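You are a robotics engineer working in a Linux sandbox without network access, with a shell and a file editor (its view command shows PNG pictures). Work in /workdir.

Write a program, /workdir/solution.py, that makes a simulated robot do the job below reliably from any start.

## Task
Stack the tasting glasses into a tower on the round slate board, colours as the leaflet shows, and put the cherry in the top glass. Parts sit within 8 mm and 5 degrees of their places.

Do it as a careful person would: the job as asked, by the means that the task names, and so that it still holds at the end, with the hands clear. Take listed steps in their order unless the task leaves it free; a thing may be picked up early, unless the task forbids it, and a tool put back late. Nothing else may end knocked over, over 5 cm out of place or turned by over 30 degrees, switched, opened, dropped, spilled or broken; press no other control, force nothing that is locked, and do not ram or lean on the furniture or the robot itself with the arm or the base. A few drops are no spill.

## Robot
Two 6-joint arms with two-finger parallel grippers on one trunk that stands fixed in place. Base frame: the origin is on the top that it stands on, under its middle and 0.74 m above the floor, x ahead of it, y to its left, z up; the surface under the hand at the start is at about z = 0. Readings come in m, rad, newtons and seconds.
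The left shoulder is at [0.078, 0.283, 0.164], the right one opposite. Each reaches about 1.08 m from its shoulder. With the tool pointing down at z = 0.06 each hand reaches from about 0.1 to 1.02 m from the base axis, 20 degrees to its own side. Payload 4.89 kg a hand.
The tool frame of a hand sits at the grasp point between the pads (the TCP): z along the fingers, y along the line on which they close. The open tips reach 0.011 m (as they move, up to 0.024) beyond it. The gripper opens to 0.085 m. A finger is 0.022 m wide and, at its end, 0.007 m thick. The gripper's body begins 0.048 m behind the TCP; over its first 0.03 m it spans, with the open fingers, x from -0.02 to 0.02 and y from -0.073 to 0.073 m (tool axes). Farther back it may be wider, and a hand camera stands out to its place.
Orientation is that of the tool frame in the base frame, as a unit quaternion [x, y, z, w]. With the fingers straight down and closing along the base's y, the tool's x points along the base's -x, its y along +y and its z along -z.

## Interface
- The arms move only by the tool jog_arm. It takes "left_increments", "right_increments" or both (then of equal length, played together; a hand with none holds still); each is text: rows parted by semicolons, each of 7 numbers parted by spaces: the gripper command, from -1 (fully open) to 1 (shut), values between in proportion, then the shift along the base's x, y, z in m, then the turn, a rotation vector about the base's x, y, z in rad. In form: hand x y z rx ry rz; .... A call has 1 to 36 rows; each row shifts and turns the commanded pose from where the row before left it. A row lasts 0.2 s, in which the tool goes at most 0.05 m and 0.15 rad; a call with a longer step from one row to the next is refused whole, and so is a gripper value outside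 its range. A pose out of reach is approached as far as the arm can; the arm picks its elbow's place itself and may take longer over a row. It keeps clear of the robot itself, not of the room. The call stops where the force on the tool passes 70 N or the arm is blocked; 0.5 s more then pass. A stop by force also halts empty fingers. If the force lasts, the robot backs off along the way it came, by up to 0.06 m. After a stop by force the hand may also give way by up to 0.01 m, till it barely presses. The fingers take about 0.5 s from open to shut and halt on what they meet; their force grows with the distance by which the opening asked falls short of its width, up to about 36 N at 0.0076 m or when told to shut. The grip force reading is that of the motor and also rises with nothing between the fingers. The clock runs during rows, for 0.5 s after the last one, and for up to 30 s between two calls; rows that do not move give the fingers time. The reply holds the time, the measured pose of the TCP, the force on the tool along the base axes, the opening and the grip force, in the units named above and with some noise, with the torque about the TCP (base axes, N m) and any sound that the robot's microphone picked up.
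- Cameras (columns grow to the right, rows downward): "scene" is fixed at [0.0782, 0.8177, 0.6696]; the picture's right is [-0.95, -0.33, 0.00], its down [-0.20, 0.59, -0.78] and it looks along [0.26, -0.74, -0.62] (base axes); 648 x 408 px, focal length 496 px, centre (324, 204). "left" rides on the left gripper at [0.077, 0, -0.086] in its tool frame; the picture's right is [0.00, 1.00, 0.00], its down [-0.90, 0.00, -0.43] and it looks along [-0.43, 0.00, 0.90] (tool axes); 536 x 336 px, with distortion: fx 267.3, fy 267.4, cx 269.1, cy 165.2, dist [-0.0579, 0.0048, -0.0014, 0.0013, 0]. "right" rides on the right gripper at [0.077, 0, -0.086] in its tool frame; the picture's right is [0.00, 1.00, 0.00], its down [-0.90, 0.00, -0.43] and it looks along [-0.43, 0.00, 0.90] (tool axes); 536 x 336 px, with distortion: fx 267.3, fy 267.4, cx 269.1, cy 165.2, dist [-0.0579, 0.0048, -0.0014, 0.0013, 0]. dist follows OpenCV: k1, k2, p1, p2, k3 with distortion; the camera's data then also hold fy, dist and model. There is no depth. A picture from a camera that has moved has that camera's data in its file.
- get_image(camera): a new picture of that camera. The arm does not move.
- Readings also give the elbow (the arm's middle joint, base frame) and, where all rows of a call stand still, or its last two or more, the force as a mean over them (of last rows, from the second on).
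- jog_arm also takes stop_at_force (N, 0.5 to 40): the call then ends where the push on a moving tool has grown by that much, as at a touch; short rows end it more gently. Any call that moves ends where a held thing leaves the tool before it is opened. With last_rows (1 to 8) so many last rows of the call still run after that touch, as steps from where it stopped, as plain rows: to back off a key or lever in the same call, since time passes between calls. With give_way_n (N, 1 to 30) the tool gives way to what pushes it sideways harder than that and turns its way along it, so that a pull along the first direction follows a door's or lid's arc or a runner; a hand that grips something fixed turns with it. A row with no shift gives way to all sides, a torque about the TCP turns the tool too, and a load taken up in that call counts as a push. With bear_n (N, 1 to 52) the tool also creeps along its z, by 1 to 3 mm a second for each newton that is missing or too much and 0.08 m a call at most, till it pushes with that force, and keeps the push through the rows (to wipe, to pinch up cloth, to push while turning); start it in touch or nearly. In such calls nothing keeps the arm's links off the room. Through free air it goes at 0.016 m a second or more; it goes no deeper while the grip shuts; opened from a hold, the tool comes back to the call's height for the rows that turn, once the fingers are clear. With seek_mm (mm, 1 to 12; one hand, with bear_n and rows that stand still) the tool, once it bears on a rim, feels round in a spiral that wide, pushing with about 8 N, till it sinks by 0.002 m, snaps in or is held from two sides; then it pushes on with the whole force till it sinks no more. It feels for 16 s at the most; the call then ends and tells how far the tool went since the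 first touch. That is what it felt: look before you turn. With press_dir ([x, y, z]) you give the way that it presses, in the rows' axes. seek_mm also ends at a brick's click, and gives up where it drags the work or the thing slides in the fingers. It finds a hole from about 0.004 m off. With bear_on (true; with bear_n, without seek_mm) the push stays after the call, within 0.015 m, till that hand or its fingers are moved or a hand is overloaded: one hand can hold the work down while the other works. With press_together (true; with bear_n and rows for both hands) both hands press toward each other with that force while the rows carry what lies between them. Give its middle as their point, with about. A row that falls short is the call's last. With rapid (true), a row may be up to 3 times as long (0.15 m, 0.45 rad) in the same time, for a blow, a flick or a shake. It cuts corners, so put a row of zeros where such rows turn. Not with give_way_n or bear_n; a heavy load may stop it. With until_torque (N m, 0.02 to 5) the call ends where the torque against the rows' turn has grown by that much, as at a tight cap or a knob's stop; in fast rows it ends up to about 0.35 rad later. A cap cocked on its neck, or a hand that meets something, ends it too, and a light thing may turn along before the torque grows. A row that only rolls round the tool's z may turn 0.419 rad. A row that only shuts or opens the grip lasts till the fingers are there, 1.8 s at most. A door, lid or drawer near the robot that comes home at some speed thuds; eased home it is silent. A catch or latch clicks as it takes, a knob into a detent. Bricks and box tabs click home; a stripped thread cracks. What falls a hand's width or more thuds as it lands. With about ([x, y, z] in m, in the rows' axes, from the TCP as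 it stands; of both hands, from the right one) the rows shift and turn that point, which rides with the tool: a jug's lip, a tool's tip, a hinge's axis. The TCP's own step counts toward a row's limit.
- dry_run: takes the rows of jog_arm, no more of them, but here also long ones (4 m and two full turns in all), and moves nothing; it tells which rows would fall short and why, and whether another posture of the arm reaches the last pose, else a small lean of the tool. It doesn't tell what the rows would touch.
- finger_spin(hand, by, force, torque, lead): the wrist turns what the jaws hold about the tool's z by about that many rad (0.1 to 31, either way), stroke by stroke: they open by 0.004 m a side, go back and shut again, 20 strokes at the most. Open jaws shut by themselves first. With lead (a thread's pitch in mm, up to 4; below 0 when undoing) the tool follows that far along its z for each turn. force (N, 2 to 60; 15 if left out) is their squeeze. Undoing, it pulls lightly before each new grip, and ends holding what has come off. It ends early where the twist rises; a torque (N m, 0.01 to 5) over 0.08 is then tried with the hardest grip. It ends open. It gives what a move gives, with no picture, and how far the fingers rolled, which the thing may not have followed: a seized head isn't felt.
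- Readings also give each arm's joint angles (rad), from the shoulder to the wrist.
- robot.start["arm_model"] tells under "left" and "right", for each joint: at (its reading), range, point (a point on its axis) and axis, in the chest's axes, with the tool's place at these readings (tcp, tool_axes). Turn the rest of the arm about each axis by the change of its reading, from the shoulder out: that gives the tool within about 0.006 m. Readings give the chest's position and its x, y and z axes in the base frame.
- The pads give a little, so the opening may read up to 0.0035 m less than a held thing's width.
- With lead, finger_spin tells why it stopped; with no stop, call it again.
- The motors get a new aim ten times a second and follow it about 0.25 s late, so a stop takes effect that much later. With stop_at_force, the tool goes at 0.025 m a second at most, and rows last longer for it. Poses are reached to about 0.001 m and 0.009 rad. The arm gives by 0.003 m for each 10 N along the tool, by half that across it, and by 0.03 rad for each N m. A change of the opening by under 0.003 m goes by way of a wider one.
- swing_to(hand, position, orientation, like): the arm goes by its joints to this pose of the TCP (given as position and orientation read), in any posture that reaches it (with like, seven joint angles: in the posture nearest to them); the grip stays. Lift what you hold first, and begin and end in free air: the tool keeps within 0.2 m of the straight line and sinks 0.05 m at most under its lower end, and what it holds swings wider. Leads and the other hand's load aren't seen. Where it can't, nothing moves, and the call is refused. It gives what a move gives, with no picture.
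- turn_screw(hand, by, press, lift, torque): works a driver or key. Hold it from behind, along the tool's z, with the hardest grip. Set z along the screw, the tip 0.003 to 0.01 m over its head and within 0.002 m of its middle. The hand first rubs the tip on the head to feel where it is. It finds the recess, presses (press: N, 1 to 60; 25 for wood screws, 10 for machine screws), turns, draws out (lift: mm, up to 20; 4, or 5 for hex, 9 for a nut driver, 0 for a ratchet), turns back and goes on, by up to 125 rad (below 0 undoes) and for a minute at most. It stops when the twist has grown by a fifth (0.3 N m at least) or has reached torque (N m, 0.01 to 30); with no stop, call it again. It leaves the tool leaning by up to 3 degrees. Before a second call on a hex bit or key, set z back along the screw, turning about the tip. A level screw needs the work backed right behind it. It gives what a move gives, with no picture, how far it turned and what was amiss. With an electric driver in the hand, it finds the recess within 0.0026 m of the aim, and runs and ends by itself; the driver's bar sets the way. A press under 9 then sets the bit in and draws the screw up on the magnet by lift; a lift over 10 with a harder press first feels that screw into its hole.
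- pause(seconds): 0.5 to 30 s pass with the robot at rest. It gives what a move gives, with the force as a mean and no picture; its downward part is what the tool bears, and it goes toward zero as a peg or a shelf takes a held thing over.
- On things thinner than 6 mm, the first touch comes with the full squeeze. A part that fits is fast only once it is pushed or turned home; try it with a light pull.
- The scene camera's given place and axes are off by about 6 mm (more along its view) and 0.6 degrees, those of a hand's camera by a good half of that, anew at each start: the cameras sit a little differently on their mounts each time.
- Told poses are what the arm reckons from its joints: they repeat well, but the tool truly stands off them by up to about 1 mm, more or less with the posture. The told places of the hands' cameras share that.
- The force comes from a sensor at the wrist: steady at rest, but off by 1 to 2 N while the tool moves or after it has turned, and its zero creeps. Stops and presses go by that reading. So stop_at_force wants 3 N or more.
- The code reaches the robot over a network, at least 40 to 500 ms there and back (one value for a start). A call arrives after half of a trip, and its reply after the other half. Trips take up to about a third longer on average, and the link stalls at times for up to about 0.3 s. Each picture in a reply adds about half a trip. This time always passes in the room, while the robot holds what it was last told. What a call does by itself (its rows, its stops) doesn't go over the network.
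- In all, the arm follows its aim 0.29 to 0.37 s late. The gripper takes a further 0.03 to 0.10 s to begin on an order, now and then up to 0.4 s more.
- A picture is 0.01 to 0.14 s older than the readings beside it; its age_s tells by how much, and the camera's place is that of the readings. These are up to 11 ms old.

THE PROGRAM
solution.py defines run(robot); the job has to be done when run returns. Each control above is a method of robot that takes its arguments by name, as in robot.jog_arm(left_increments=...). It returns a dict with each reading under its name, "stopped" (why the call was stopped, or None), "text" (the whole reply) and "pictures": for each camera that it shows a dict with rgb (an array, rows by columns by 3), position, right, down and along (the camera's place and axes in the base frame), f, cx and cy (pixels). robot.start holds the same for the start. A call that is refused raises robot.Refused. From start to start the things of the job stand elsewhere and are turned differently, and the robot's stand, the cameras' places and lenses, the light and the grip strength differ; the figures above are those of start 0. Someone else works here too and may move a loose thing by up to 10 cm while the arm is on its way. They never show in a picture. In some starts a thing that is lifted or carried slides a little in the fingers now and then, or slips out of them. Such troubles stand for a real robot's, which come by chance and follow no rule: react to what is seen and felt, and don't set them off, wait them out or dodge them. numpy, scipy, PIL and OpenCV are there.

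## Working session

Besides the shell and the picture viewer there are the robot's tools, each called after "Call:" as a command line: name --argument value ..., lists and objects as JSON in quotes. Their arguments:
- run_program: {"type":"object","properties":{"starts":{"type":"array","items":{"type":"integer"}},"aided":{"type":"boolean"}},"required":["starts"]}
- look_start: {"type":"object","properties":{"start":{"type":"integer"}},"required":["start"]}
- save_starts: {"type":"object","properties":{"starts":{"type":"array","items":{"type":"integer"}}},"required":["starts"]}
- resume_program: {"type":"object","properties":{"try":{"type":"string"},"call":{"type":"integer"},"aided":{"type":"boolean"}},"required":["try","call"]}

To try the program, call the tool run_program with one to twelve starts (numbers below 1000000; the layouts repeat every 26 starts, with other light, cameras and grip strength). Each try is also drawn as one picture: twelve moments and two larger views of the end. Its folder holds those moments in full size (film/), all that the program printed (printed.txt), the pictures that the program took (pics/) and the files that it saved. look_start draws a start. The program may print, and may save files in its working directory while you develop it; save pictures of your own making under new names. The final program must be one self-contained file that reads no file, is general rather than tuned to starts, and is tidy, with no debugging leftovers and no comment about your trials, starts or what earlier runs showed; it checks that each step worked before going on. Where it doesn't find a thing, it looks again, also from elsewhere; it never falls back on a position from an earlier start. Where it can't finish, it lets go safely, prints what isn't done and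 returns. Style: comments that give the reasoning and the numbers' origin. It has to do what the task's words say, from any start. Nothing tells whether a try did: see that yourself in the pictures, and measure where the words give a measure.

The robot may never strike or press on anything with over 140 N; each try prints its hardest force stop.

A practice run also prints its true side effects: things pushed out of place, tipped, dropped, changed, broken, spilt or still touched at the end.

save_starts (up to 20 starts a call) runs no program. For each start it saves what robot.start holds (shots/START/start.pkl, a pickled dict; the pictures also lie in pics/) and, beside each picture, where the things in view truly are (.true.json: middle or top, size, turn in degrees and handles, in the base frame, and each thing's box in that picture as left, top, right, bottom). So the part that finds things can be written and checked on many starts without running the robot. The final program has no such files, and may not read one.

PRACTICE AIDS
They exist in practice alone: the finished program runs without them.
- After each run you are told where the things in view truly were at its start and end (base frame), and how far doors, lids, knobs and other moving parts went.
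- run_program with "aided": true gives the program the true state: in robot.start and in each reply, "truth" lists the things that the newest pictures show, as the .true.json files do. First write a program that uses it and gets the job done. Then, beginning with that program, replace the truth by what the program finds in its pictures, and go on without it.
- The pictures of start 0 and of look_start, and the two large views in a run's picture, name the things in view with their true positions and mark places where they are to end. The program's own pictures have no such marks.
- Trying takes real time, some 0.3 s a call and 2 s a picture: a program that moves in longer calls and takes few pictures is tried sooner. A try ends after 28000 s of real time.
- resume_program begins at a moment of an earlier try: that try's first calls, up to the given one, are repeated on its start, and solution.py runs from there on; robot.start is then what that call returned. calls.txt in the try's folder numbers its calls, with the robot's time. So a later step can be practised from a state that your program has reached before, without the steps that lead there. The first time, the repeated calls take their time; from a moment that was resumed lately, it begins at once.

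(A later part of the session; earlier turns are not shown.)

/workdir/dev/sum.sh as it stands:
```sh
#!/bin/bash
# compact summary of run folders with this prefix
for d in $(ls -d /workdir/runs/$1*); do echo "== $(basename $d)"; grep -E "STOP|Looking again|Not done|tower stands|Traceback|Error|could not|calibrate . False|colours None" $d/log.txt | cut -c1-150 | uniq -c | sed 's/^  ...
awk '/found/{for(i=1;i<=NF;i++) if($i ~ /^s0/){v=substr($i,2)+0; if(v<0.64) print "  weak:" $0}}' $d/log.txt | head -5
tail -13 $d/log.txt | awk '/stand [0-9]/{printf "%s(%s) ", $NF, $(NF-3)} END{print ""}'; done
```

Call:
run_program --starts '[24,25,40,41,42,43,44,45,46,47,52,54]'

```text
start 24: the program ran to its end; ended at 582 s after 362 calls; force stops 0; side effects: none; picture: runs/019_start24/film.png
truly, at the start (base frame, m): round slate board middle [0.343, 0.1, 0.005], turned 5.0 degrees; blue tasting glass middle [0.484, -0.165, 0.03], turned 119.0 degrees; blue tasting glass middle [0.259, 0.523, 0.03], turned 37.0 degrees; clear tasting glass middle [0.17, -0.163, 0.03], turned 132.0 degrees; clear tasting glass middle [0.157, 0.127, 0.03], turned 20.0 degrees; clear tasting glass middle [0.069, -0.237, 0.03], turned -11.0 degrees; green tasting glass middle [0.248, -0.105, 0.03], turned 180.0 degrees; green tasting glass middle [0.358, 0.403, 0.03], turned 84.0 degrees; green tasting glass middle [0.156, 0.038, 0.03], turned -19.0 degrees; red tasting glass middle [0.415, 0.312, 0.03], turned 102.0 degrees; cocktail cherry middle [0.294, -0.379, 0.01], turned -138.0 degrees; leaflet middle [0.605, 0.119, 0.133], turned -89.0 degrees; cherry dish middle [0.35, -0.28, 0.006], turned -90.0 degrees
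truly, at the end (base frame, m): round slate board middle [0.343, 0.1, 0.005], turned 5.0 degrees; blue tasting glass middle [0.31, 0.117, 0.039], turned -45.0 degrees; blue tasting glass middle [0.346, 0.064, 0.039], turned 124.0 degrees; clear tasting glass middle [0.408, 0.069, 0.039], turned -167.0 degrees; clear tasting glass middle [0.337, 0.17, 0.039], turned 20.0 degrees; clear tasting glass middle [0.284, 0.059, 0.039], turned -11.0 degrees; green tasting glass middle [0.376, 0.085, 0.099], turned 180.0 degrees; green tasting glass middle [0.34, 0.136, 0.099], turned 83.0 degrees; green tasting glass middle [0.313, 0.079, 0.099], turned -4.0 degrees; red tasting glass middle [0.341, 0.101, 0.159], turned 102.0 degrees; cocktail cherry middle [0.345, 0.097, 0.148], turned -132.0 degrees

start 25: the program ran to its end; ended at 664 s after 367 calls; force stops 0; side effects: none; picture: runs/019_start25/film.png
truly, at the start (base frame, m): round slate board middle [0.331, -0.034, 0.005], turned -94.0 degrees; blue tasting glass middle [0.39, 0.183, 0.03], turned 45.0 degrees; blue tasting glass middle [0.182, -0.387, 0.03], turned -81.0 degrees; clear tasting glass middle [0.1, 0.014, 0.03], turned -69.0 degrees; clear tasting glass middle [0.246, 0.455, 0.03], turned -27.0 degrees; clear tasting glass middle [0.035, -0.16, 0.03], turned -112.0 degrees; green tasting glass middle [0.246, -0.49, 0.03], turned 106.0 degrees; green tasting glass middle [0.135, 0.112, 0.03], turned 178.0 degrees; green tasting glass middle [0.275, -0.266, 0.03], turned 13.0 degrees; red tasting glass middle [0.156, 0.206, 0.03], turned 167.0 degrees; cocktail cherry middle [0.397, -0.297, 0.01], turned -144.0 degrees; leaflet middle [0.582, -0.021, 0.133], turned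 -92.0 degrees; cherry dish middle [0.35, -0.38, 0.006], turned -90.0 degrees
truly, at the end (base frame, m): round slate board middle [0.331, -0.034, 0.005], turned -94.0 degrees; blue tasting glass middle [0.351, -0.004, 0.039], turned 45.0 degrees; blue tasting glass middle [0.347, -0.065, 0.039], turned 24.0 degrees; blue tasting glass middle [0.296, -0.032, 0.039], turned -91.0 degrees; clear tasting glass middle [0.3, 0.031, 0.039], turned 36.0 degrees; clear tasting glass middle [0.403, -0.04, 0.039], turned -12.0 degrees; clear tasting glass middle [0.29, -0.093, 0.039], turned -111.0 degrees; green tasting glass middle [0.368, -0.036, 0.099], turned 106.0 degrees; green tasting glass middle [0.316, -0.003, 0.099], turned -167.0 degrees; green tasting glass middle [0.311, -0.063, 0.099], turned 12.0 degrees; red tasting glass middle [0.33, -0.035, 0.159], turned 166.0 degrees; cherry dish middle [0.35, -0.38, 0.006], turned -90.0 degrees

start 40: the program ran to its end; ended at 613 s after 344 calls; force stops 0; side effects: none; picture: runs/019_start40/film.png
truly, at the start (base frame, m): round slate board middle [0.287, 0.017, 0.005], turned -86.0 degrees; blue tasting glass middle [0.329, 0.391, 0.03], turned -65.0 degrees; blue tasting glass middle [0.094, -0.057, 0.03], turned -20.0 degrees; blue tasting glass middle [0.096, 0.195, 0.03], turned 31.0 degrees; clear tasting glass middle [0.417, -0.288, 0.03], turned 12.0 degrees; clear tasting glass middle [0.319, 0.2, 0.03], turned 54.0 degrees; clear tasting glass middle [0.267, -0.245, 0.03], turned 10.0 degrees; green tasting glass middle [0.15, -0.255, 0.03], turned 42.0 degrees; green tasting glass middle [0.187, 0.19, 0.03], turned 20.0 degrees; green tasting glass middle [0.381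, -0.16, 0.03], turned -81.0 degrees; red tasting glass middle [0.454, 0.338, 0.03], turned -6.0 degrees; cocktail cherry middle [0.4, -0.423, 0.01], turned -50.0 degrees; leaflet middle [0.57, 0.014, 0.133], turned -96.0 degrees; cherry dish middle [0.35, -0.38, 0.006], turned -90.0 degrees
truly, at the end (base frame, m): round slate board middle [0.287, 0.017, 0.005], turned -86.0 degrees; blue tasting glass middle [0.303, 0.048, 0.039], turned -64.0 degrees; blue tasting glass middle [0.307, -0.014, 0.039], turned -20.0 degrees; blue tasting glass middle [0.251, 0.013, 0.039], turned 31.0 degrees; clear tasting glass middle [0.359, 0.023, 0.039], turned 11.0 degrees; clear tasting glass middle [0.247, 0.075, 0.039], turned 53.0 degrees; clear tasting glass middle [0.255, -0.046, 0.039], turned 10.0 degrees; green tasting glass middle [0.271, -0.014, 0.099], turned 42.0 degrees; green tasting glass middle [0.268, 0.045, 0.099], turned 21.0 degrees; green tasting glass middle [0.323, 0.019, 0.099], turned -82.0 degrees; red tasting glass middle [0.288, 0.018, 0.159], turned -6.0 degrees; cocktail cherry middle [0.281, 0.013, 0.149], turned -74.0 degrees; cherry dish middle [0.35, -0.38, 0.006], turned -90.0 degrees

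start 41: the program ran to its end; ended at 688 s after 388 calls; force stops 0; side effects: none; picture: runs/019_start41/film.png
truly, at the start (base frame, m): round slate board middle [0.174, 0.168, 0.005], turned 2.0 degrees; blue tasting glass middle [0.466, 0.503, 0.03], turned 145.0 degrees; blue tasting glass middle [0.458, -0.143, 0.03], turned 106.0 degrees; blue tasting glass middle [0.352, 0.155, 0.03], turned -44.0 degrees; clear tasting glass middle [0.172, -0.099, 0.03], turned 31.0 degrees; clear tasting glass middle [0.254, 0.408, 0.03], turned 178.0 degrees; clear tasting glass middle [0.211, -0.295, 0.03], turned 173.0 degrees; green tasting glass middle [0.284, -0.048, 0.03], turned 51.0 degrees; green tasting glass middle [0.498, 0.366, 0.03], turned -138.0 degrees; green tasting glass middle [0.367, -0.119, 0.03], turned -168.0 degrees; red tasting glass middle [0.406, 0.044, 0.03], turned 45.0 degrees; cocktail cherry middle [0.409, -0.053, 0.01], turned 4.0 degrees; leaflet middle [0.611, 0.085, 0.133], turned -91.0 degrees
truly, at the end (base frame, m): round slate board middle [0.174, 0.168, 0.005], turned 2.0 degrees; blue tasting glass middle [0.143, 0.186, 0.039], turned 144.0 degrees; blue tasting glass middle [0.176, 0.133, 0.039], turned 76.0 degrees; blue tasting glass middle [0.205, 0.188, 0.039], turned -44.0 degrees; clear tasting glass middle [0.113, 0.131, 0.039], turned 35.0 degrees; clear tasting glass middle [0.174, 0.241, 0.039], turned 82.0 degrees; clear tasting glass middle [0.239, 0.135, 0.039], turned -142.0 degrees; green tasting glass middle [0.144, 0.15, 0.099], turned 51.0 degrees; green tasting glass middle [0.173, 0.204, 0.099], turned -138.0 degrees; green tasting glass middle [0.205, 0.153, 0.099],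 turned -169.0 degrees; red tasting glass middle [0.174, 0.167, 0.159], turned 46.0 degrees; cocktail cherry middle [0.175, 0.171, 0.148], turned 11.0 degrees; leaflet middle [0.611, 0.085, 0.133], turned -91.0 degrees

start 42: the program ran to its end; ended at 637 s after 392 calls; force stops 0; side effects: none; picture: runs/019_start42/film.png
truly, at the start (base frame, m): round slate board middle [0.31, 0.11, 0.005], turned -90.0 degrees; blue tasting glass middle [0.231, 0.534, 0.03], turned -57.0 degrees; blue tasting glass middle [0.439, -0.063, 0.03], turned 48.0 degrees; blue tasting glass middle [0.281, 0.29, 0.03], turned 126.0 degrees; clear tasting glass middle [0.341, -0.089, 0.03], turned 3.0 degrees; green tasting glass middle [0.255, -0.081, 0.03], turned -16.0 degrees; green tasting glass middle [0.169, 0.334, 0.03], turned -133.0 degrees; green tasting glass middle [0.451, -0.172, 0.03], turned -19.0 degrees; red tasting glass middle [0.448, 0.281, 0.03], turned -18.0 degrees; leaflet middle [0.602, 0.109, 0.133], turned -88.0 degrees; cherry dish middle [0.35, -0.28, 0.006], turned -90.0 degrees
truly, at the end (base frame, m): round slate board middle [0.31, 0.11, 0.005], turned -90.0 degrees; blue tasting glass middle [0.274, 0.111, 0.039], turned -61.0 degrees; blue tasting glass middle [0.328, 0.079, 0.039], turned 34.0 degrees; blue tasting glass middle [0.328, 0.142, 0.039], turned 126.0 degrees; clear tasting glass middle [0.273, 0.047, 0.039], turned 8.0 degrees; clear tasting glass middle [0.274, 0.173, 0.039], turned -131.0 degrees; clear tasting glass middle [0.382, 0.11, 0.039], turned 5.0 degrees; green tasting glass middle [0.293, 0.079, 0.099], turned -16.0 degrees; green tasting glass middle [0.293, 0.142, 0.099], turned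 -134.0 degrees; green tasting glass middle [0.345, 0.111, 0.099], turned -16.0 degrees; red tasting glass middle [0.311, 0.109, 0.159], turned -18.0 degrees; cocktail cherry middle [0.308, 0.115, 0.148], turned -109.0 degrees

start 43: the program ran to its end; ended at 741 s after 377 calls; force stops 0; side effects: none; picture: runs/019_start43/film.png
truly, at the start (base frame, m): round slate board middle [0.299, 0.109, 0.005], turned -98.0 degrees; blue tasting glass middle [0.337, 0.294, 0.03], turned 91.0 degrees; blue tasting glass middle [0.274, -0.17, 0.03], turned 153.0 degrees; blue tasting glass middle [0.24, 0.316, 0.03], turned 140.0 degrees; clear tasting glass middle [0.258, -0.071, 0.03], turned -7.0 degrees; clear tasting glass middle [0.418, 0.359, 0.03], turned -11.0 degrees; clear tasting glass middle [0.104, 0.004, 0.03], turned 131.0 degrees; green tasting glass middle [0.142, -0.225, 0.03], turned 120.0 degrees; green tasting glass middle [0.324, 0.395, 0.03], turned 91.0 degrees; green tasting glass middle [0.347, -0.08, 0.03], turned -20.0 degrees; red tasting glass middle [0.417, 0.52, 0.03], turned -165.0 degrees; cocktail cherry middle [0.239, -0.336, 0.01], turned 5.0 degrees; leaflet middle [0.587, 0.136, 0.133], turned -88.0 degrees; cherry dish middle [0.35, -0.28, 0.006], turned -90.0 degrees
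truly, at the end (base frame, m): round slate board middle [0.299, 0.109, 0.005], turned -98.0 degrees; blue tasting glass middle [0.321, 0.136, 0.039], turned 91.0 degrees; blue tasting glass middle [0.313, 0.076, 0.039], turned 153.0 degrees; blue tasting glass middle [0.264, 0.114, 0.039], turned 110.0 degrees; clear tasting glass middle [0.37, 0.099, 0.039], turned -7.0 degrees; clear tasting glass middle [0.272, 0.175, 0.039], turned -11.0 degrees; clear tasting glass middle [0.255, 0.052, 0.039], turned 41.0 degrees; green tasting glass middle [0.277, 0.08, 0.099], turned -75.0 degrees; green tasting glass middle [0.286, 0.142, 0.099], turned 91.0 degrees; green tasting glass middle [0.335, 0.105, 0.099], turned -20.0 degrees; red tasting glass middle [0.297, 0.106, 0.159], turned -164.0 degrees; cocktail cherry middle [0.303, 0.112, 0.149], turned -3.0 degrees

start 44: the program ran to its end; ended at 247 s after 143 calls; force stops 0; side effects: none; picture: runs/019_start44/film.png
truly, at the start (base frame, m): round slate board middle [0.346, 0.001, 0.005], turned -90.0 degrees; blue tasting glass middle [0.398, -0.235, 0.03], turned 157.0 degrees; clear tasting glass middle [0.07, -0.173, 0.03], turned -52.0 degrees; clear tasting glass middle [0.36, 0.185, 0.03], turned -128.0 degrees; clear tasting glass middle [0.2, -0.253, 0.03], turned 166.0 degrees; green tasting glass middle [0.307, -0.169, 0.03], turned 16.0 degrees; green tasting glass middle [0.357, 0.278, 0.03], turned -112.0 degrees; green tasting glass middle [0.135, -0.037, 0.03], turned 51.0 degrees; red tasting glass middle [0.24, 0.207, 0.03], turned -63.0 degrees; cocktail cherry middle [0.5, -0.243, 0.01], turned 65.0 degrees; leaflet middle [0.602, 0.087, 0.133], turned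 -90.0 degrees; cherry dish middle [0.35, -0.38, 0.006], turned -90.0 degrees
truly, at the end (base frame, m): round slate board middle [0.346, 0.001, 0.005], turned -90.0 degrees; blue tasting glass middle [0.31, 0.002, 0.039], turned 41.0 degrees; blue tasting glass middle [0.363, -0.03, 0.039], turned 157.0 degrees; blue tasting glass middle [0.226, 0.411, 0.03], turned 34.0 degrees; clear tasting glass middle [0.07, -0.173, 0.03], turned -52.0 degrees; clear tasting glass middle [0.36, 0.185, 0.03], turned -128.0 degrees; clear tasting glass middle [0.2, -0.253, 0.03], turned 166.0 degrees; green tasting glass middle [0.307, -0.169, 0.03], turned 16.0 degrees; green tasting glass middle [0.357, 0.278, 0.03], turned -112.0 degrees; green tasting glass middle [0.135, -0.037, 0.03], turned 51.0 degrees; red tasting glass middle [0.24, 0.207, 0.03], turned -63.0 degrees; cocktail cherry middle [0.5, -0.243, 0.01], turned 65.0 degrees; leaflet middle [0.602, 0.087, 0.133], turned -90.0 degrees; cherry dish middle [0.35, -0.38, 0.006], turned -90.0 degrees

start 45: the program ran to its end; ended at 608 s after 378 calls; force stops 0; side effects: none; picture: runs/019_start45/film.png
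truly, at the start (base frame, m): round slate board middle [0.325, -0.082, 0.005], turned -95.0 degrees; blue tasting glass middle [0.352, 0.138, 0.03], turned -18.0 degrees; blue tasting glass middle [0.245, -0.347, 0.03], turned 112.0 degrees; blue tasting glass middle [0.442, 0.31, 0.03], turned 30.0 degrees; clear tasting glass middle [0.139, -0.158, 0.03], turned -154.0 degrees; clear tasting glass middle [0.269, 0.168, 0.03], turned -13.0 degrees; clear tasting glass middle [0.556, -0.411, 0.03], turned 120.0 degrees; green tasting glass middle [0.177, -0.257, 0.03], turned 171.0 degrees; green tasting glass middle [0.18, 0.268, 0.03], turned 125.0 degrees; green tasting glass middle [0.385, -0.276, 0.03], turned -93.0 degrees; red tasting glass middle [0.095, 0.052, 0.03], turned 176.0 degrees; leaflet middle [0.573, -0.028, 0.133], turned -92.0 degrees; cherry dish middle [0.35, -0.43, 0.006], turned -90.0 degrees
truly, at the end (base frame, m): round slate board middle [0.325, -0.082, 0.005], turned -95.0 degrees; blue tasting glass middle [0.29, -0.08, 0.039], turned -18.0 degrees; blue tasting glass middle [0.342, -0.114, 0.039], turned -143.0 degrees; blue tasting glass middle [0.346, -0.053, 0.039], turned 31.0 degrees; clear tasting glass middle [0.295, -0.017, 0.039], turned -13.0 degrees; clear tasting glass middle [0.397, -0.087, 0.039], turned 120.0 degrees; green tasting glass middle [0.307, -0.112, 0.099], turned -159.0 degrees; green tasting glass middle [0.31, -0.05, 0.099], turned 95.0 degrees; green tasting glass middle [0.362, -0.085, 0.099], turned -93.0 degrees; red tasting glass middle [0.325, -0.083, 0.159], turned 176.0 degrees; cocktail cherry middle [0.33, -0.079, 0.149], turned -64.0 degrees; cherry dish middle [0.35, -0.43, 0.006],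 turned -90.0 degrees

start 46: the program ran to its end; ended at 675 s after 345 calls; force stops 0; side effects: none; picture: runs/019_start46/film.png
truly, at the start (base frame, m): round slate board middle [0.31, 0.06, 0.005], turned -90.0 degrees; blue tasting glass middle [0.451, 0.306, 0.03], turned 113.0 degrees; blue tasting glass middle [0.275, -0.187, 0.03], turned 174.0 degrees; blue tasting glass middle [0.232, 0.259, 0.03], turned 111.0 degrees; clear tasting glass middle [0.182, -0.119, 0.03], turned 149.0 degrees; clear tasting glass middle [0.317, 0.334, 0.03], turned -114.0 degrees; clear tasting glass middle [0.193, -0.236, 0.03], turned 163.0 degrees; green tasting glass middle [0.371, -0.229, 0.03], turned 140.0 degrees; green tasting glass middle [0.217, 0.409, 0.03], turned 69.0 degrees; green tasting glass middle [0.356, -0.148, 0.03], turned -4.0 degrees; red tasting glass middle [0.44, 0.225, 0.03], turned -82.0 degrees; cocktail cherry middle [0.219, -0.302, 0.01], turned 152.0 degrees; leaflet middle [0.603, 0.068, 0.133], turned -90.0 degrees; cherry dish middle [0.35, -0.33, 0.006], turned -90.0 degrees
truly, at the end (base frame, m): round slate board middle [0.31, 0.06, 0.005], turned -90.0 degrees; blue tasting glass middle [0.328, 0.029, 0.039], turned 144.0 degrees; blue tasting glass middle [0.274, 0.06, 0.039], turned 111.0 degrees; clear tasting glass middle [0.274, -0.002, 0.039], turned 150.0 degrees; clear tasting glass middle [0.275, 0.122, 0.039], turned -114.0 degrees; clear tasting glass middle [0.381, 0.059, 0.039], turned -107.0 degrees; green tasting glass middle [0.292, 0.029, 0.099], turned 139.0 degrees; green tasting glass middle [0.293, 0.091, 0.099], turned 23.0 degrees; green tasting glass middle [0.345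, 0.059, 0.099], turned -4.0 degrees; red tasting glass middle [0.307, 0.06, 0.159], turned -82.0 degrees; cocktail cherry middle [0.315, 0.059, 0.148], turned 170.0 degrees

start 47: the program ran to its end; ended at 760 s after 476 calls; force stops 0; side effects: none; picture: runs/019_start47/film.png
truly, at the start (base frame, m): round slate board middle [0.195, 0.107, 0.005], turned 180.0 degrees; blue tasting glass middle [0.369, 0.261, 0.03], turned -170.0 degrees; blue tasting glass middle [0.215, -0.071, 0.03], turned -176.0 degrees; clear tasting glass middle [0.203, -0.247, 0.03], turned -121.0 degrees; clear tasting glass middle [0.355, -0.169, 0.03], turned -102.0 degrees; green tasting glass middle [0.459, -0.077, 0.03], turned 57.0 degrees; green tasting glass middle [0.35, 0.362, 0.03], turned -28.0 degrees; green tasting glass middle [0.36, 0.09, 0.03], turned 104.0 degrees; leaflet middle [0.594, 0.213, 0.133], turned -88.0 degrees; cherry dish middle [0.35, -0.28, 0.006], turned -90.0 degrees
truly, at the end (base frame, m): round slate board middle [0.195, 0.107, 0.005], turned 180.0 degrees; blue tasting glass middle [0.227, 0.09, 0.039], turned -170.0 degrees; blue tasting glass middle [0.164, 0.09, 0.039], turned -148.0 degrees; clear tasting glass middle [0.195, 0.036, 0.039], turned -106.0 degrees; clear tasting glass middle [0.134, 0.143, 0.039], turned -60.0 degrees; green tasting glass middle [0.194, 0.072, 0.099], turned 57.0 degrees; green tasting glass middle [0.164, 0.126, 0.099], turned -28.0 degrees; green tasting glass middle [0.227, 0.125, 0.099], turned 105.0 degrees; red tasting glass middle [0.188, 0.46, 0.03], turned -4.0 degrees

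start 52: the program ran to its end; ended at 675 s after 324 calls; force stops 0; side effects: none; picture: runs/019_start52/film.png
truly, at the start (base frame, m): round slate board middle [0.318, 0.092, 0.005], turned -93.0 degrees; blue tasting glass middle [0.422, 0.454, 0.03], turned 90.0 degrees; blue tasting glass middle [0.156, -0.095, 0.03], turned -86.0 degrees; blue tasting glass middle [0.254, 0.319, 0.03], turned -73.0 degrees; clear tasting glass middle [0.13, 0.009, 0.03], turned 33.0 degrees; clear tasting glass middle [0.345, 0.271, 0.03], turned -95.0 degrees; clear tasting glass middle [0.15, -0.264, 0.03], turned -5.0 degrees; green tasting glass middle [0.269, -0.161, 0.03], turned 24.0 degrees; green tasting glass middle [0.27, 0.396, 0.03], turned -1.0 degrees; green tasting glass middle [0.409, -0.109, 0.03], turned 16.0 degrees; red tasting glass middle [0.202, 0.407, 0.03], turned 0.0 degrees; cocktail cherry middle [0.254, -0.367, 0.01], turned -101.0 degrees; leaflet middle [0.59, 0.09, 0.133], turned -89.0 degrees; cherry dish middle [0.35, -0.28, 0.006], turned -90.0 degrees
truly, at the end (base frame, m): round slate board middle [0.318, 0.092, 0.005], turned -93.0 degrees; blue tasting glass middle [0.338, 0.122, 0.039], turned 90.0 degrees; blue tasting glass middle [0.334, 0.06, 0.039], turned -71.0 degrees; blue tasting glass middle [0.283, 0.095, 0.039], turned -73.0 degrees; clear tasting glass middle [0.278, 0.033, 0.039], turned 48.0 degrees; clear tasting glass middle [0.285, 0.157, 0.039], turned -95.0 degrees; clear tasting glass middle [0.388, 0.088, 0.039], turned 70.0 degrees; green tasting glass middle [0.299, 0.061, 0.099], turned 20.0 degrees; green tasting glass middle [0.303, 0.124, 0.099], turned 2.0 degrees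; green tasting glass middle [0.354, 0.089, 0.099], turned 16.0 degrees; red tasting glass middle [0.319, 0.093, 0.159], turned -1.0 degrees

start 54: the program ran to its end; ended at 613 s after 325 calls; force stops 0; side effects: none; picture: runs/019_start54/film.png
truly, at the start (base frame, m): round slate board middle [0.275, 0.027, 0.005], turned -82.0 degrees; blue tasting glass middle [0.148, 0.238, 0.03], turned -71.0 degrees; blue tasting glass middle [0.073, -0.089, 0.03], turned -143.0 degrees; blue tasting glass middle [0.351, 0.297, 0.03], turned -17.0 degrees; clear tasting glass middle [0.326, -0.191, 0.03], turned -88.0 degrees; clear tasting glass middle [0.268, 0.237, 0.03], turned 7.0 degrees; clear tasting glass middle [0.226, -0.314, 0.03], turned 38.0 degrees; green tasting glass middle [0.437, -0.162, 0.03], turned 41.0 degrees; green tasting glass middle [0.461, 0.379, 0.03], turned 69.0 degrees; green tasting glass middle [0.436, -0.25, 0.03], turned -21.0 degrees; red tasting glass middle [0.225, 0.395, 0.03], turned -171.0 degrees; cocktail cherry middle [0.179, -0.156, 0.01], turned -121.0 degrees; leaflet middle [0.594, -0.077, 0.133], turned -90.0 degrees; cherry dish middle [0.35, -0.38, 0.006], turned -90.0 degrees
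truly, at the end (base frame, m): round slate board middle [0.275, 0.027, 0.005], turned -82.0 degrees; blue tasting glass middle [0.239, 0.021, 0.039], turned -86.0 degrees; blue tasting glass middle [0.295, -0.001, 0.039], turned -144.0 degrees; blue tasting glass middle [0.287, 0.061, 0.039], turned -18.0 degrees; clear tasting glass middle [0.346, 0.038, 0.039], turned -84.0 degrees; clear tasting glass middle [0.23, 0.082, 0.039], turned 7.0 degrees; clear tasting glass middle [0.248, -0.039, 0.039], turned 23.0 degrees; green tasting glass middle [0.31, 0.033, 0.099], turned 42.0 degrees; green tasting glass middle [0.253, 0.054, 0.099], turned 70.0 degrees; green tasting glass middle [0.261, -0.007, 0.099], turned -18.0 degrees; red tasting glass middle [0.275, 0.027, 0.159], turned -172.0 degrees; cocktail cherry middle [0.271, 0.027, 0.148], turned -121.0 degrees; cherry dish middle [0.35, -0.38, 0.006], turned -90.0 degrees
```

```bash
cd /workdir && dev/sum.sh 019 8; cut -c1-170 runs/019_start44/log.txt | grep -v -E "refit|fingers|load|fit "
```

```text
== 019_start24
1 Looking again: the blue glass is not where it was
1 The tower stands, with the cherry in the top glass.
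2.3(s0.87) 1.3(s0.83) 0.6(s0.84) 0.3(s0.84) 0.3(s0.81) 0.7(s0.78) 1.2(s0.80) 2.8(s0.83) 1.7(s0.79) 1.8(s0.82) 
== 019_start25
1 Looking again: the clear glass is not where it was
1 The tower stands, with the cherry in the top glass.
1.4(s0.90) 1.8(s0.82) 0.8(s0.85) 1.1(s0.84) 1.5(s0.84) 1.3(s0.79) 0.8(s0.84) 1.5(s0.84) 2.1(s0.84) 2.4(s0.79) 
== 019_start40
1 The tower stands, with the cherry in the top glass.
1.6(s0.88) 1.1(s0.84) 2.6(s0.84) 1.0(s0.81) 0.9(s0.80) 1.0(s0.80) 2.1(s0.83) 1.6(s0.78) 3.2(s0.80) 2.1(s0.84) 
== 019_start41
2 Looking again: the clear glass is not where it was
1 The tower stands, with the cherry in the top glass.
  weak:  found 78 glass/clear [ 0.173  -0.0985  0.03  ] ax[0. 0. 1.] s0.60 n5.3
  weak:  found 78 glass/clear [ 0.2111 -0.2947  0.03  ] ax[0. 0. 1.] s0.54 n4.9
  weak:  found 78 glass/clear [0.2547 0.4098 0.03  ] ax[0. 0. 1.] s0.59 n5.1
  weak:  found 161 glass/clear [ 0.2115 -0.2952  0.03  ] ax[0. 0. 1.] s0.59 n3.0
  weak:  found 161 glass/clear [ 0.1732 -0.099   0.03  ] ax[0. 0. 1.] s0.63 n2.2
1.3(s0.85) 1.6(s0.84) 0.3(s0.76) 0.3(s0.84) 1.5(s0.72) 0.7(s0.76) 3.2(s0.79) 1.5(s0.83) 3.4(s0.78) 1.8(s0.81) 
== 019_start42
1 Looking again: the green glass is not where it was
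1   STOP 228 dry_run 376.3  ["left hand would fall short: row 15, 16 (row 15: the arm would meet the robot's body; short by 0.007 m and 0.0 rad; no clea
1 Looking again: the green glass is not where it was
1 The tower stands, with the cherry in the top glass.
1.4(s0.88) 0.9(s0.83) 1.8(s0.84) 0.9(s0.84) 2.3(s0.79) 1.1(s0.81) 0.5(s0.82) 1.2(s0.76) 2.5(s0.79) 1.3(s0.85) 
== 019_start43
1 The tower stands, with the cherry in the top glass.
3.1(s0.87) 1.3(s0.82) 0.9(s0.83) 0.9(s0.85) 0.8(s0.82) 1.1(s0.77) 0.4(s0.85) 1.6(s0.85) 1.3(s0.83) 3.4(s0.78) 
== 019_start44
1 Looking again: no free way for the glass
29 Looking again: no place to set the load down
1 Not done: too much went wrong. 2 of 10 glasses are in place, and the cherry is not seen in the top glass.

== 019_start45
1 Looking again: the clear glass is not where it was
1 The tower stands, with the cherry in the top glass.
  weak:  found 74 glass/clear [ 0.1388 -0.1598  0.03  ] ax[0. 0. 1.] s0.60 n5.1
  weak:  found 125 dish/clear [ 0.089  -0.3385  0.0065] ax[0. 0. 1.] s0.51 n0.6
1.6(s0.87) 1.3(s0.82) 2.1(s0.83) 1.1(s0.80) 2.3(s0.82) 1.5(s0.82) 1.2(s0.81) 2.2(s0.79) 2.0(s0.81) 3.2(s0.80) 
== 019_start46
1 The tower stands, with the cherry in the top glass.
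3.7(s0.86) 1.0(s0.82) 1.6(s0.82) 1.9(s0.81) 0.7(s0.78) 0.8(s0.78) 1.5(s0.79) 2.3(s0.79) 2.7(s0.79) 2.3(s0.84) 
== 019_start47
1 Looking again: the blue glass is not where it was
1 Looking again: something stands where the glass is to go
1   STOP 364 dry_run 668.8  ["left hand would fall short: row 11, 12 (row 11: the arm would meet the robot's body; short by 0.015 m and 0.0 rad; no clea
1   STOP 368 dry_run 668.8  ["left hand would fall short: row 20, 21 (row 20: the arm would meet the robot's body; short by 0.017 m and 0.0 rad; no clea
1   STOP 374 dry_run 675.1  ["right hand would fall short: row 20, 21 (row 20: the arm would meet the robot's body; short by 0.031 m and 0.0 rad; no cle
1   STOP 380 dry_run 678.8  ["right hand would fall short: row 17, 18 (row 17: the arm would meet the robot's body; short by 0.029 m and 0.0 rad; no cle
1   STOP 384 dry_run 678.8  ["right hand would fall short: row 15, 16 (row 15: the arm would meet the robot's body; short by 0.024 m and 0.0 rad; no cle
1   STOP 388 dry_run 678.8  ["right hand would fall short: row 17 (row 17: the arm would meet the robot's body; short by 0.042 m and 0.0 rad; no clear p
  weak:  found 79 dish/clear [0.7565 0.6415 0.0065] ax[0. 0. 1.] s0.50 n0.6
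  weak:  found 197 glass/clear [0.1513 0.036  0.0324] ax[-0.61 -0.79  0.08] s0.48 n0.7

== 019_start52
1 The tower stands, with the cherry in the top glass.
1.8(s0.89) 0.4(s0.82) 1.5(s0.86) 0.8(s0.84) 2.2(s0.80) 1.0(s0.75) 2.1(s0.78) 1.4(s0.87) 2.3(s0.82) 1.5(s0.80) 
== 019_start54
1 The tower stands, with the cherry in the top glass.
0.2(s0.88) 1.5(s0.85) 0.4(s0.84) 1.3(s0.84) 1.4(s0.80) 0.9(s0.82) 0.8(s0.80) 2.8(s0.84) 3.2(s0.79) 1.5(s0.87) 
survey 14 (0,) call 48 t 63.2
 resid 0.00067
calibrate 8 True
  found 76 dish/clear [ 0.3504 -0.3803  0.0065] ax[0. 0. 1.] s0.82 n4.1
  found 76 glass/blue [0.1114 0.2949 0.03  ] ax[0. 0. 1.] s0.88 n3.6
  found 76 glass/blue [0.2257 0.4109 0.03  ] ax[0. 0. 1.] s0.88 n4.7
  found 76 glass/blue [ 0.3984 -0.237   0.03  ] ax[0. 0. 1.] s0.88 n5.8
  found 76 glass/clear [ 0.0706 -0.1723  0.03  ] ax[0. 0. 1.] s0.74 n3.1
  found 76 glass/red [0.242 0.207 0.03 ] ax[0. 0. 1.] s0.88 n4.9
  found 76 glass/green [ 0.3075 -0.1691  0.03  ] ax[0. 0. 1.] s0.86 n4.8
  found 76 glass/green [ 0.1355 -0.0357  0.03  ] ax[0. 0. 1.] s0.88 n4.9
  found 76 glass/green [0.357  0.2778 0.03  ] ax[0. 0. 1.] s0.85 n5.5
  found 76 glass/clear [ 0.1995 -0.2524  0.03  ] ax[0. 0. 1.] s0.75 n5.5
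  found 76 glass/clear [0.3599 0.1856 0.03  ] ax[0. 0. 1.] s0.69 n4.2
  found 76 cherry/red [ 0.5006 -0.2445  0.01  ] ax[0. 0. 1.] s0.91 n5.3
bearings [0.347  0.0013 0.0045] -0.7 [0.508 0.085 0.   ] 1.19 [-0.635  0.66 ] [array([ 4.4,  0.1, -1.5,  2.7, -2.3,  6.5]), array([ 1.4, -1. ,  3.2, -3.9,  4.3,  9.4])]
colours ['blue', 'clear', 'green', 'red']
reach 86 135.7 glass/blue [0.1114 0.2949 0.03  ] ax[0. 0. 1.] s0.88 n3.6 ('right', array([1.83, 0.25]), array([0.31 , 0.005, 0.056, 1.833, 0.25 ]))
touchtext stopped in row 36 (right hand): the force on the tool changed by as much as was asked; the commanded pose now lies on the row's line, as far along as the tool g
  stand 101 0 glass/blue [0.3114 0.0018 0.039 ] ax[0. 0. 1.] s0.75 n0.8 off 0.2
reach 106 168.6 glass/blue [ 0.3984 -0.237   0.03  ] ax[0. 0. 1.] s0.88 n5.8 ('right', array([2.09, 0.  ]), array([ 0.364, -0.03 ,  0.056,  2.094,  0.   ]))
  stand 121 1 glass/blue [ 0.365  -0.0322  0.039 ] ax[0. 0. 1.] s0.74 n0.7 off 2.3
reach 128 205.5 glass/blue [0.2257 0.4109 0.03  ] ax[0. 0. 1.] s0.88 n4.7 ('right', array([2.62, 0.  ]), array([0.365, 0.032, 0.056, 1.047, 0.   ]))
Looking again: no free way for the glass
Not done: too much went wrong. 2 of 10 glasses are in place, and the cherry is not seen in the top glass.
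cpu 26.843116087
```

```bash
cd /workdir && sed -n '/reach 128/,$p' runs/019_start44/log.txt | uniq | cut -c1-200; sed -n '/^reach 1[6-9]/,$p' runs/019_start47/log.txt | grep -v -E "refit|fit |stand [0-9]+ [0-8] .* n[1-4]" | cut -c1-190 | uniq | head -60;  grep -B3 -A1 "not where" runs/019_start{24,25,41,42,45}/log.txt | cut -c9-190
```

```text
reach 128 205.5 glass/blue [0.2257 0.4109 0.03  ] ax[0. 0. 1.] s0.88 n4.7 ('right', array([2.62, 0.  ]), array([0.365, 0.032, 0.056, 1.047, 0.   ]))
  refit 129 2.7
  refit 131 1.6
  fingers 0.04 0.0516 [ 0.2283  0.4103  0.0474 -3.6592 -0.0009] [0.1 1.3 0.9]
Looking again: no free way for the glass
Looking again: no place to set the load down
Not done: too much went wrong. 2 of 10 glasses are in place, and the cherry is not seen in the top glass.
The hands are not yet drawn back: no place to set the load down
  fingers 0.064 0.0645 [ 0.2283  0.4101  0.0471 -3.668  -0.0009] [-0.8  0.  -0.8]
cpu 26.843116087
reach 168 306.0 glass/blue [ 0.1187 -0.0838  0.03  ] ax[0. 0. 1.] s0.94 n4.0 ('right', array([3.14, 0.  ]), array([0.164, 0.09 , 0.056, 3.665, 0.   ]))
  fingers 0.04 0.0512 [ 0.1197 -0.0836  0.0485 -3.1396  0.006 ] [-0.6  0.2  1.4]
  load 177 glass/blue [-0.0006  0.      0.0198] ax[-0.01  0.   -1.  ] s0.00 n0.0 0.67 0.0512
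  fingers 0.064 0.064 [ 0.1649  0.0906  0.0575 -2.6215  0.0044] [-0.1 -0.3  0.1]
  stand 183 0 glass/blue [0.1639 0.0911 0.039 ] ax[0. 0. 1.] s0.80 n0.8 off 1.3
reach 188 343.4 glass/clear [ 0.2032 -0.2465  0.03  ] ax[0. 0. 1.] s0.73 n2.7 ('right', array([ 1.31, -0.25]), array([ 0.195,  0.033,  0.056,  1.571, -0.25 ]))
  fingers 0.04 0.0512 [ 0.2025 -0.2497  0.0481  1.3135 -0.2502] [-0.8 -0.4  0.8]
  load 197 glass/clear [-0.0076  0.      0.0183] ax[ 0.25  0.   -0.97] s0.00 n0.0 0.64 0.0512
  found 197 glass/clear [0.1513 0.036  0.0324] ax[-0.61 -0.79  0.08] s0.48 n0.7
Looking again: something stands where the glass is to go
  fingers 0.064 0.064 [ 0.1594 -0.0821  0.0482 -4.7066 -0.248 ] [ 0.   0.1 -0.2]
  stand 218 9 glass/blue [0.2112 0.0975 0.159 ] ax[0. 0. 1.] s0.29 n2.9 off 18.8
survey 4 (4, array([0.1955, 0.0329, 0.1298]), 0.2) call 234 t 430.1
  found 234 glass/green [0.3593 0.0902 0.03  ] ax[0. 0. 1.] s0.86 n4.0
  found 234 glass/clear [ 0.1607 -0.08    0.03  ] ax[0. 0. 1.] s0.73 n4.0
reach 239 438.0 glass/clear [0.1974 0.5739 0.03  ] ax[0. 0. 1.] s0.74 n4.8 ('left', array([ 0.52, -0.25]), array([ 0.131,  0.145,  0.056, -0.524, -0.25 ]))
  fingers 0.04 0.0508 [ 0.1962  0.5722  0.048   0.5175 -0.2524] [0.1 0.  1. ]
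  load 248 glass/clear [-0.0066  0.      0.0159] ax[ 0.25 -0.   -0.97] s0.00 n0.0 0.64 0.0508
  fingers 0.064 0.064 [ 0.132   0.1445  0.0572 -0.53   -0.2525] [-0.5 -0.2  0.1]
  stand 254 4 glass/clear [0.1344 0.1425 0.039 ] ax[0. 0. 1.] s0.69 n0.8 off 1.4
reach 261 482.4 glass/clear [ 0.1607 -0.08    0.03  ] ax[0. 0. 1.] s0.73 n4.0 ('right', array([-1.57,  0.  ]), array([ 0.195,  0.036,  0.056, -1.571,  0.   ]))
  fingers 0.04 0.0508 [ 0.1607 -0.0785  0.0483 -1.5708  0.0014] [0.4 0.4 0.6]
  load 270 glass/clear [-0.0009  0.      0.0178] ax[-0.  0. -1.] s0.00 n0.0 0.64 0.0508
  fingers 0.064 0.0636 [ 0.1962  0.0371  0.0574 -1.5708  0.0014] [ 0.1 -0.2 -0.1]
  stand 276 5 glass/clear [0.1954 0.0362 0.039 ] ax[0. 0. 1.] s0.68 n0.8 off 0.0
reach 283 521.8 glass/clear [ 0.3549 -0.1685  0.03  ] ax[0. 0. 1.] s0.77 n3.8 ('right', array([0.52, 0.  ]), array([0.257, 0.144, 0.056, 0.524, 0.   ]))
  fingers 0.04 0.0516 [ 0.3557 -0.1689  0.0464  0.5239  0.0042] [0.1 0.1 0. ]
  load 292 glass/clear [-0.0001  0.      0.0167] ax[-0. -0. -1.] s0.00 n0.0 0.66 0.0516
  fingers 0.064 0.0636 [0.2575 0.1436 0.0553 0.5239 0.0037] [-0.3  0.1  0.3]
  stand 298 3 glass/clear [0.2571 0.1433 0.039 ] ax[0. 0. 1.] s0.74 n0.8 off 0.4
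reach 303 558.6 glass/green [ 0.4592 -0.0774  0.03  ] ax[0. 0. 1.] s0.85 n3.2 ('right', array([0.52, 0.  ]), array([0.195, 0.072, 0.116, 0.524, 0.   ]))
  fingers 0.04 0.0512 [ 0.4582 -0.0762  0.0478  0.5239 -0.0024] [ 0.  -0.1  0.8]
  load 312 glass/green [-0.0006  0.      0.0203] ax[ 0. -0. -1.] s0.00 n0.0 0.65 0.0512
  fingers 0.064 0.0636 [0.194  0.0716 0.1168 0.5239 0.0049] [0.  0.1 0. ]
  stand 318 8 glass/green [0.1952 0.0727 0.099 ] ax[0. 0. 1.] s0.68 n0.6 off 0.8
reach 325 601.3 glass/green [0.3593 0.0902 0.03  ] ax[0. 0. 1.] s0.86 n4.0 ('left', array([1.31, 0.  ]), array([0.226, 0.126, 0.116, 1.309, 0.   ]))
  fingers 0.04 0.0508 [0.3616 0.0911 0.0475 1.3098 0.0016] [ 0.7 -0.3  0.9]
  load 334 glass/green [0.0007 0.     0.018 ] ax[-0.  0. -1.] s0.00 n0.0 0.72 0.0508
  fingers 0.064 0.0644 [0.227  0.1264 0.1165 1.3114 0.0012] [-0.1 -0.1 -0.1]
  stand 340 6 glass/green [0.2274 0.1259 0.099 ] ax[0. 0. 1.] s0.76 n0.8 off 1.0
reach 345 637.2 glass/green [0.3494 0.3619 0.03  ] ax[0. 0. 1.] s0.90 n5.1 ('left', array([-0.52,  0.  ]), array([ 0.164,  0.126,  0.116, -0.524,  0.   ]))
  fingers 0.04 0.0516 [ 0.3494  0.3606  0.0475 -0.52   -0.0005] [-0.6  0.7  2.8]
  load 354 glass/green [-0.0002  0.      0.0182] ax[ 0.  0. -1.] s0.00 n0.0 0.71 0.0512
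  fingers 0.064 0.064 [ 0.1643  0.1266  0.1166 -0.52   -0.0004] [ 0.2  0.2 -0.1]
  stand 360 7 glass/green [0.1631 0.1264 0.099 ] ax[0. 0. 1.] s0.65 n0.8 off 1.5
  STOP 364 dry_run 668.8  ["left hand would fall short: row 11, 12 (row 11: the arm would meet the robot's body; short by 0.015 m and 0.0 rad; no clear posture reaches the last pose from h"]
  STOP 368 dry_run 668.8  ["left hand would fall short: row 20, 21 (row 20: the arm would meet the robot's body; short by 0.017 m and 0.0 rad; no clear posture reaches the last pose from h"]
  STOP 374 dry_run 675.1  ["right hand would fall short: row 20, 21 (row 20: the arm would meet the robot's body; short by 0.031 m and 0.0 rad; no clear posture reaches the last pose from "]
  STOP 380 dry_run 678.8  ["right hand would fall short: row 17, 18 (row 17: the arm would meet the robot's body; short by 0.029 m and 0.0 rad; no clear posture reaches the last pose from "]
  STOP 384 dry_run 678.8  ["right hand would fall short: row 15, 16 (row 15: the arm would meet the robot's body; short by 0.024 m and 0.0 rad; no clear posture reaches the last pose from "]
  STOP 388 dry_run 678.8  ["right hand would fall short: row 17 (row 17: the arm would meet the robot's body; short by 0.042 m and 0.0 rad; no clear posture reaches the last pose from here"]
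reach 388 678.8 glass/red [0.1875 0.4595 0.03  ] ax[0. 0. 1.] s0.85 n4.9 None
  STOP 392 dry_run 678.8  ["left hand would fall short: row 14, 15 (row 14: the arm would meet the robot's body; short by 0.007 m and 0.0 rad; another posture of the arm reaches the last p"]
  STOP 396 dry_run 678.8  ["left hand would fall short: row 14, 15 (row 14: the arm would meet the robot's body; short by 0.006 m and 0.0 rad; no clear posture reaches the last pose from h"]
  STOP 400 dry_run 678.8  ["right hand would fall short: row 17, 18 (row 17: the arm would meet the robot's body; short by 0.029 m and 0.0 rad; no clear posture reaches the last pose from "]
  STOP 404 dry_run 678.8  ["right hand would fall short: row 15, 16 (row 15: the arm would meet the robot's body; short by 0.024 m and 0.0 rad; no clear posture reaches the last pose from "]
  STOP 408 dry_run 678.8  ["right hand would fall short: row 17 (row 17: the arm would meet the robot's body; short by 0.042 m and 0.0 rad; no clear posture reaches the last pose from here"]
  STOP 412 dry_run 678.8  ["left hand would fall short: row 14, 15 (row 14: the arm would meet the robot's body; short by 0.007 m and 0.0 rad; another posture of the arm reaches the last p"]
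  STOP 416 dry_run 678.8  ["left hand would fall short: row 14, 15 (row 14: the arm would meet the robot's body; short by 0.006 m and 0.0 rad; no clear posture reaches the last pose from h"]
  STOP 424 dry_run 692.2  ["right hand would fall short: row 18 (row 18: the arm would meet the robot's body; short by 0.042 m and 0.0 rad; no clear posture reaches the last pose from here"]
_start24/log.txt-  stand 117 1 glass/blue [0.3713 0.1218 0.039 ] ax[0. 0. 1.] s0.79 n0.7 off 2.0
_start24/log.txt-reach 124 197.1 glass/blue [ 0.4837 -0.1643  0.03  ] ax[0. 0. 1.] s0.87 n3.8 ('right', array([-1.57,  0.  ]), array([ 0.346,  0.064,  0.056, -1.571,  0.   ]))
_start24/log.txt-  refit 125 0.7
_start24/log.txt:Looking again: the blue glass is not where it was
_start24/log.txt-survey 3 (1, array([ 0.4837, -0.1643,  0.03  ]), 0.2) call 137 t 214.1

_start25/log.txt-  stand 161 5 glass/clear [ 0.4033 -0.0402  0.039 ] ax[0. 0. 1.] s0.67 n0.8 off 1.5
_start25/log.txt-reach 166 295.5 glass/clear [0.0999 0.014  0.03  ] ax[0. 0. 1.] s0.69 n5.2 ('left', array([-2.88,  0.5 ]), array([ 0.303,  0.025,  0.058, -1.047,  0.5  ]))
_start25/log.txt-  refit 167 1.0
_start25/log.txt:Looking again: the clear glass is not where it was
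_start25/log.txt-survey 3 (1, array([0.0999, 0.014 , 0.03  ]), 0.2) call 183 t 326.7

_start41/log.txt-  stand 143 0 glass/blue [0.1763 0.1343 0.039 ] ax[0. 0. 1.] s0.76 n0.7 off 1.1
_start41/log.txt-reach 148 269.3 glass/clear [ 0.2111 -0.2947  0.03  ] ax[0. 0. 1.] s0.54 n4.9 ('right', array([-2.62,  0.25]), array([ 0.241,  0.134,  0.056, -0.524,  0.25 ]))
_start41/log.txt-  refit 149 1.2
_start41/log.txt:Looking again: the clear glass is not where it was
_start41/log.txt-survey 3 (1, array([ 0.2111, -0.2947,  0.03  ]), 0.2) call 161 t 291.0

_start41/log.txt-  found 161 glass/clear [ 0.2115 -0.2952  0.03  ] ax[0. 0. 1.] s0.59 n3.0
_start41/log.txt-  found 161 glass/clear [ 0.1732 -0.099   0.03  ] ax[0. 0. 1.] s0.63 n2.2
_start41/log.txt-reach 169 308.4 glass/clear [ 0.2115 -0.2952  0.03  ] ax[0. 0. 1.] s0.59 n3.0 ('left', array([1.57, 0.  ]), array([ 0.238,  0.136,  0.056, -0.524,  0.   ]))
_start41/log.txt:Looking again: the clear glass is not where it was
_start41/log.txt-survey 3 (2, array([ 0.2115, -0.2952,  0.03  ]), 0.2) call 181 t 324.1

_start42/log.txt-  stand 205 4 glass/clear [0.2738 0.1721 0.039 ] ax[0. 0. 1.] s0.71 n0.8 off 0.3
_start42/log.txt-reach 210 348.9 glass/green [0.1689 0.334  0.03  ] ax[0. 0. 1.] s0.86 n3.7 ('left', array([2.36, 0.75]), array([0.287, 0.149, 0.119, 2.094, 0.75 ]))
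_start42/log.txt-  refit 211 0.7
_start42/log.txt:Looking again: the green glass is not where it was
_start42/log.txt-survey 3 (1, array([0.1689, 0.334 , 0.03  ]), 0.2) call 224 t 376.3

_start42/log.txt-  stand 271 8 glass/green [0.292  0.0789 0.099 ] ax[0. 0. 1.] s0.74 n0.6 off 0.6
_start42/log.txt-reach 278 456.7 glass/green [ 0.4503 -0.1701  0.03  ] ax[0. 0. 1.] s0.86 n4.4 ('right', array([3.14, 0.  ]), array([0.345, 0.11 , 0.116, 3.142, 0.   ]))
_start42/log.txt-  refit 279 1.6
_start42/log.txt:Looking again: the green glass is not where it was
_start42/log.txt-survey 3 (2, array([ 0.4503, -0.1701,  0.03  ]), 0.2) call 291 t 476.7

_start45/log.txt-  stand 139 0 glass/blue [ 0.3425 -0.1142  0.039 ] ax[0. 0. 1.] s0.80 n0.8 off 1.5
_start45/log.txt-reach 144 227.0 glass/clear [ 0.1388 -0.1598  0.03  ] ax[0. 0. 1.] s0.60 n5.1 ('right', array([-2.09,  0.  ]), array([ 0.285, -0.142,  0.056, -2.094,  0.   ]))
_start45/log.txt-  refit 145 1.5
_start45/log.txt:Looking again: the clear glass is not where it was
_start45/log.txt-  fit 161 board/None [ 0.325  -0.0827  0.0045] ax[0. 0. 1.] s0.95 n4.0 0.7
```

```bash
cd /workdir && sed -n '/STOP 424/,$p' runs/019_start47/log.txt | cut -c1-210 | uniq -c | head -30; grep "^reach.*glass/red" runs/011_start21/log.txt | cut -c1-200; grep -n "^reach\|bearings" runs/018_start18/log.txt | head -4 | cut -c1-200; grep bearings runs/019_start47/log.txt runs/011_start21/log.txt
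```

```text
      1   STOP 424 dry_run 692.2  ["right hand would fall short: row 18 (row 18: the arm would meet the robot's body; short by 0.042 m and 0.0 rad; no clear posture reaches the last pose from here"]
      1   STOP 428 dry_run 692.2  ["left hand would fall short: row 14, 15 (row 14: the arm would meet the robot's body; short by 0.008 m and 0.0 rad; no clear posture reaches the last pose from h"]
      1 reach 433 705.3 glass/red [0.1875 0.4595 0.03  ] ax[0. 0. 1.] s0.85 n4.9 ('left', array([3.14, 0.75]), array([0.352, 0.344, 0.05 , 2.618, 0.75 ]))
      1   refit 434 0.7
      1   refit 436 1.5
      1   fingers 0.04 0.0512 [ 0.181   0.4595  0.0518 -3.1345  0.7473] [5.5 0.4 2.5]
      1   STOP 439 jog_arm 715.1  ["left hand out of reach, approached as far as the arm can: row 2 (row 2: the arm would meet the robot's body; short by 0.016 m and 0.0 rad)"]
      1 Looking again: the left arm fell short of its goal
      1   STOP 440 jog_arm 716.4  ["left hand out of reach, approached as far as the arm can: row 1 (row 1: the arm would meet the robot's body; short by 0.004 m and 0.0 rad)"]
      1 Looking again: the left arm fell short of its goal
      1   STOP 441 jog_arm 717.5  ["left hand out of reach, approached as far as the arm can: row 1 (row 1: the arm would meet the robot's body; short by 0.007 m and 0.0 rad)"]
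      1 Looking again: the left arm fell short of its goal
      1   STOP 442 jog_arm 718.5  ["left hand out of reach, approached as far as the arm can: row 1 (row 1: the arm would meet the robot's body; short by 0.007 m and 0.0 rad)"]
      1 Looking again: the left arm fell short of its goal
      1   STOP 443 jog_arm 719.6  ["left hand out of reach, approached as far as the arm can: row 1 (row 1: the arm would meet the robot's body; short by 0.007 m and 0.0 rad)"]
      1 Looking again: the left arm fell short of its goal
      1   STOP 444 jog_arm 720.6  ["left hand out of reach, approached as far as the arm can: row 1 (row 1: the arm would meet the robot's body; short by 0.007 m and 0.0 rad)"]
      1 Looking again: the left arm fell short of its goal
      1   STOP 445 jog_arm 721.6  ["left hand out of reach, approached as far as the arm can: row 1 (row 1: the arm would meet the robot's body; short by 0.007 m and 0.0 rad)"]
      1 Looking again: the left arm fell short of its goal
      1   STOP 446 jog_arm 722.7  ["left hand out of reach, approached as far as the arm can: row 1 (row 1: the arm would meet the robot's body; short by 0.007 m and 0.0 rad)"]
      1 Looking again: the left arm fell short of its goal
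      1   STOP 447 jog_arm 723.8  ["left hand out of reach, approached as far as the arm can: row 1 (row 1: the arm would meet the robot's body; short by 0.007 m and 0.0 rad)"]
      1 Looking again: the left arm fell short of its goal
      1   STOP 448 jog_arm 725.1  ["left hand out of reach, approached as far as the arm can: row 1 (row 1: the arm would meet the robot's body; short by 0.007 m and 0.0 rad)"]
      1 Looking again: the left arm fell short of its goal
      1   STOP 449 jog_arm 726.1  ["left hand out of reach, approached as far as the arm can: row 1 (row 1: the arm would meet the robot's body; short by 0.007 m and 0.0 rad)"]
      1 Looking again: the left arm fell short of its goal
      1   STOP 450 jog_arm 727.2  ["left hand out of reach, approached as far as the arm can: row 1 (row 1: the arm would meet the robot's body; short by 0.007 m and 0.0 rad)"]
      1 Looking again: the left arm fell short of its goal
reach 319 440.5 glass/red [0.1882 0.4585 0.03  ] ax[0. 0. 1.] s0.82 n5.6 None
reach 324 445.4 glass/red [0.1882 0.4585 0.03  ] ax[0. 0. 1.] s0.82 n5.6 ('left', array([ 0.  , -0.75]), array([ 0.351,  0.46 ,  0.05 ,  0.   , -0.75 ]))
reach 355 487.7 glass/red [0.3592 0.4592 0.03  ] ax[0. 0. 1.] s0.87 n2.9 ('left', array([0.26, 0.  ]), array([0.195, 0.107, 0.176, 0.262, 0.   ]))
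16:bearings [0.3465 0.0014 0.0045] -0.4 [0.5085 0.088  0.    ] 1.27 [-0.635  0.66 ] [array([ 2.1, -1.4,  4.8,  4.4,  1.2, -1.9]), array([-1.1,  0. ,  2. , -0.1,  1.9,  0.2])]
18:reach 86 152.6 glass/blue [0.1109 0.2939 0.03  ] ax[0. 0. 1.] s0.88 n4.5 ('right', array([1.83, 0.25]), array([0.31 , 0.005, 0.056, 1.833, 0.25 ]))
27:reach 106 189.1 glass/blue [ 0.3983 -0.2352  0.03  ] ax[0. 0. 1.] s0.90 n5.7 ('right', array([2.09, 0.  ]), array([ 0.364, -0.03 ,  0.056,  2.094,  0.   ]))
35:reach 128 230.3 glass/blue [0.2256 0.4108 0.03  ] ax[0. 0. 1.] s0.90 n4.7 ('right', array([2.62, 0.  ]), array([0.365, 0.032, 0.056, 1.047, 0.   ]))
runs/019_start47/log.txt:bearings [0.1954 0.1078 0.0045] 30.0 [0.5  0.21 0.  ] 1.21 [-0.535  0.76 ] [array([ 2.6, -0.1, 10.4, -4.5,  0.7,  7.9]), array([-0.1,  1.4, -0.5, -3.4,  1.1, -7.7])]
runs/011_start21/log.txt:bearings [0.1954 0.1072 0.0045] 29.8 [0.5   0.208 0.   ] 1.38 [-0.535  0.755] [array([-1.2,  2.5, -1.9, -6. ,  8. ,  4.5]), array([-1.7, -4.5, -3.9, -3.4, -1.9, -2.6])]
```

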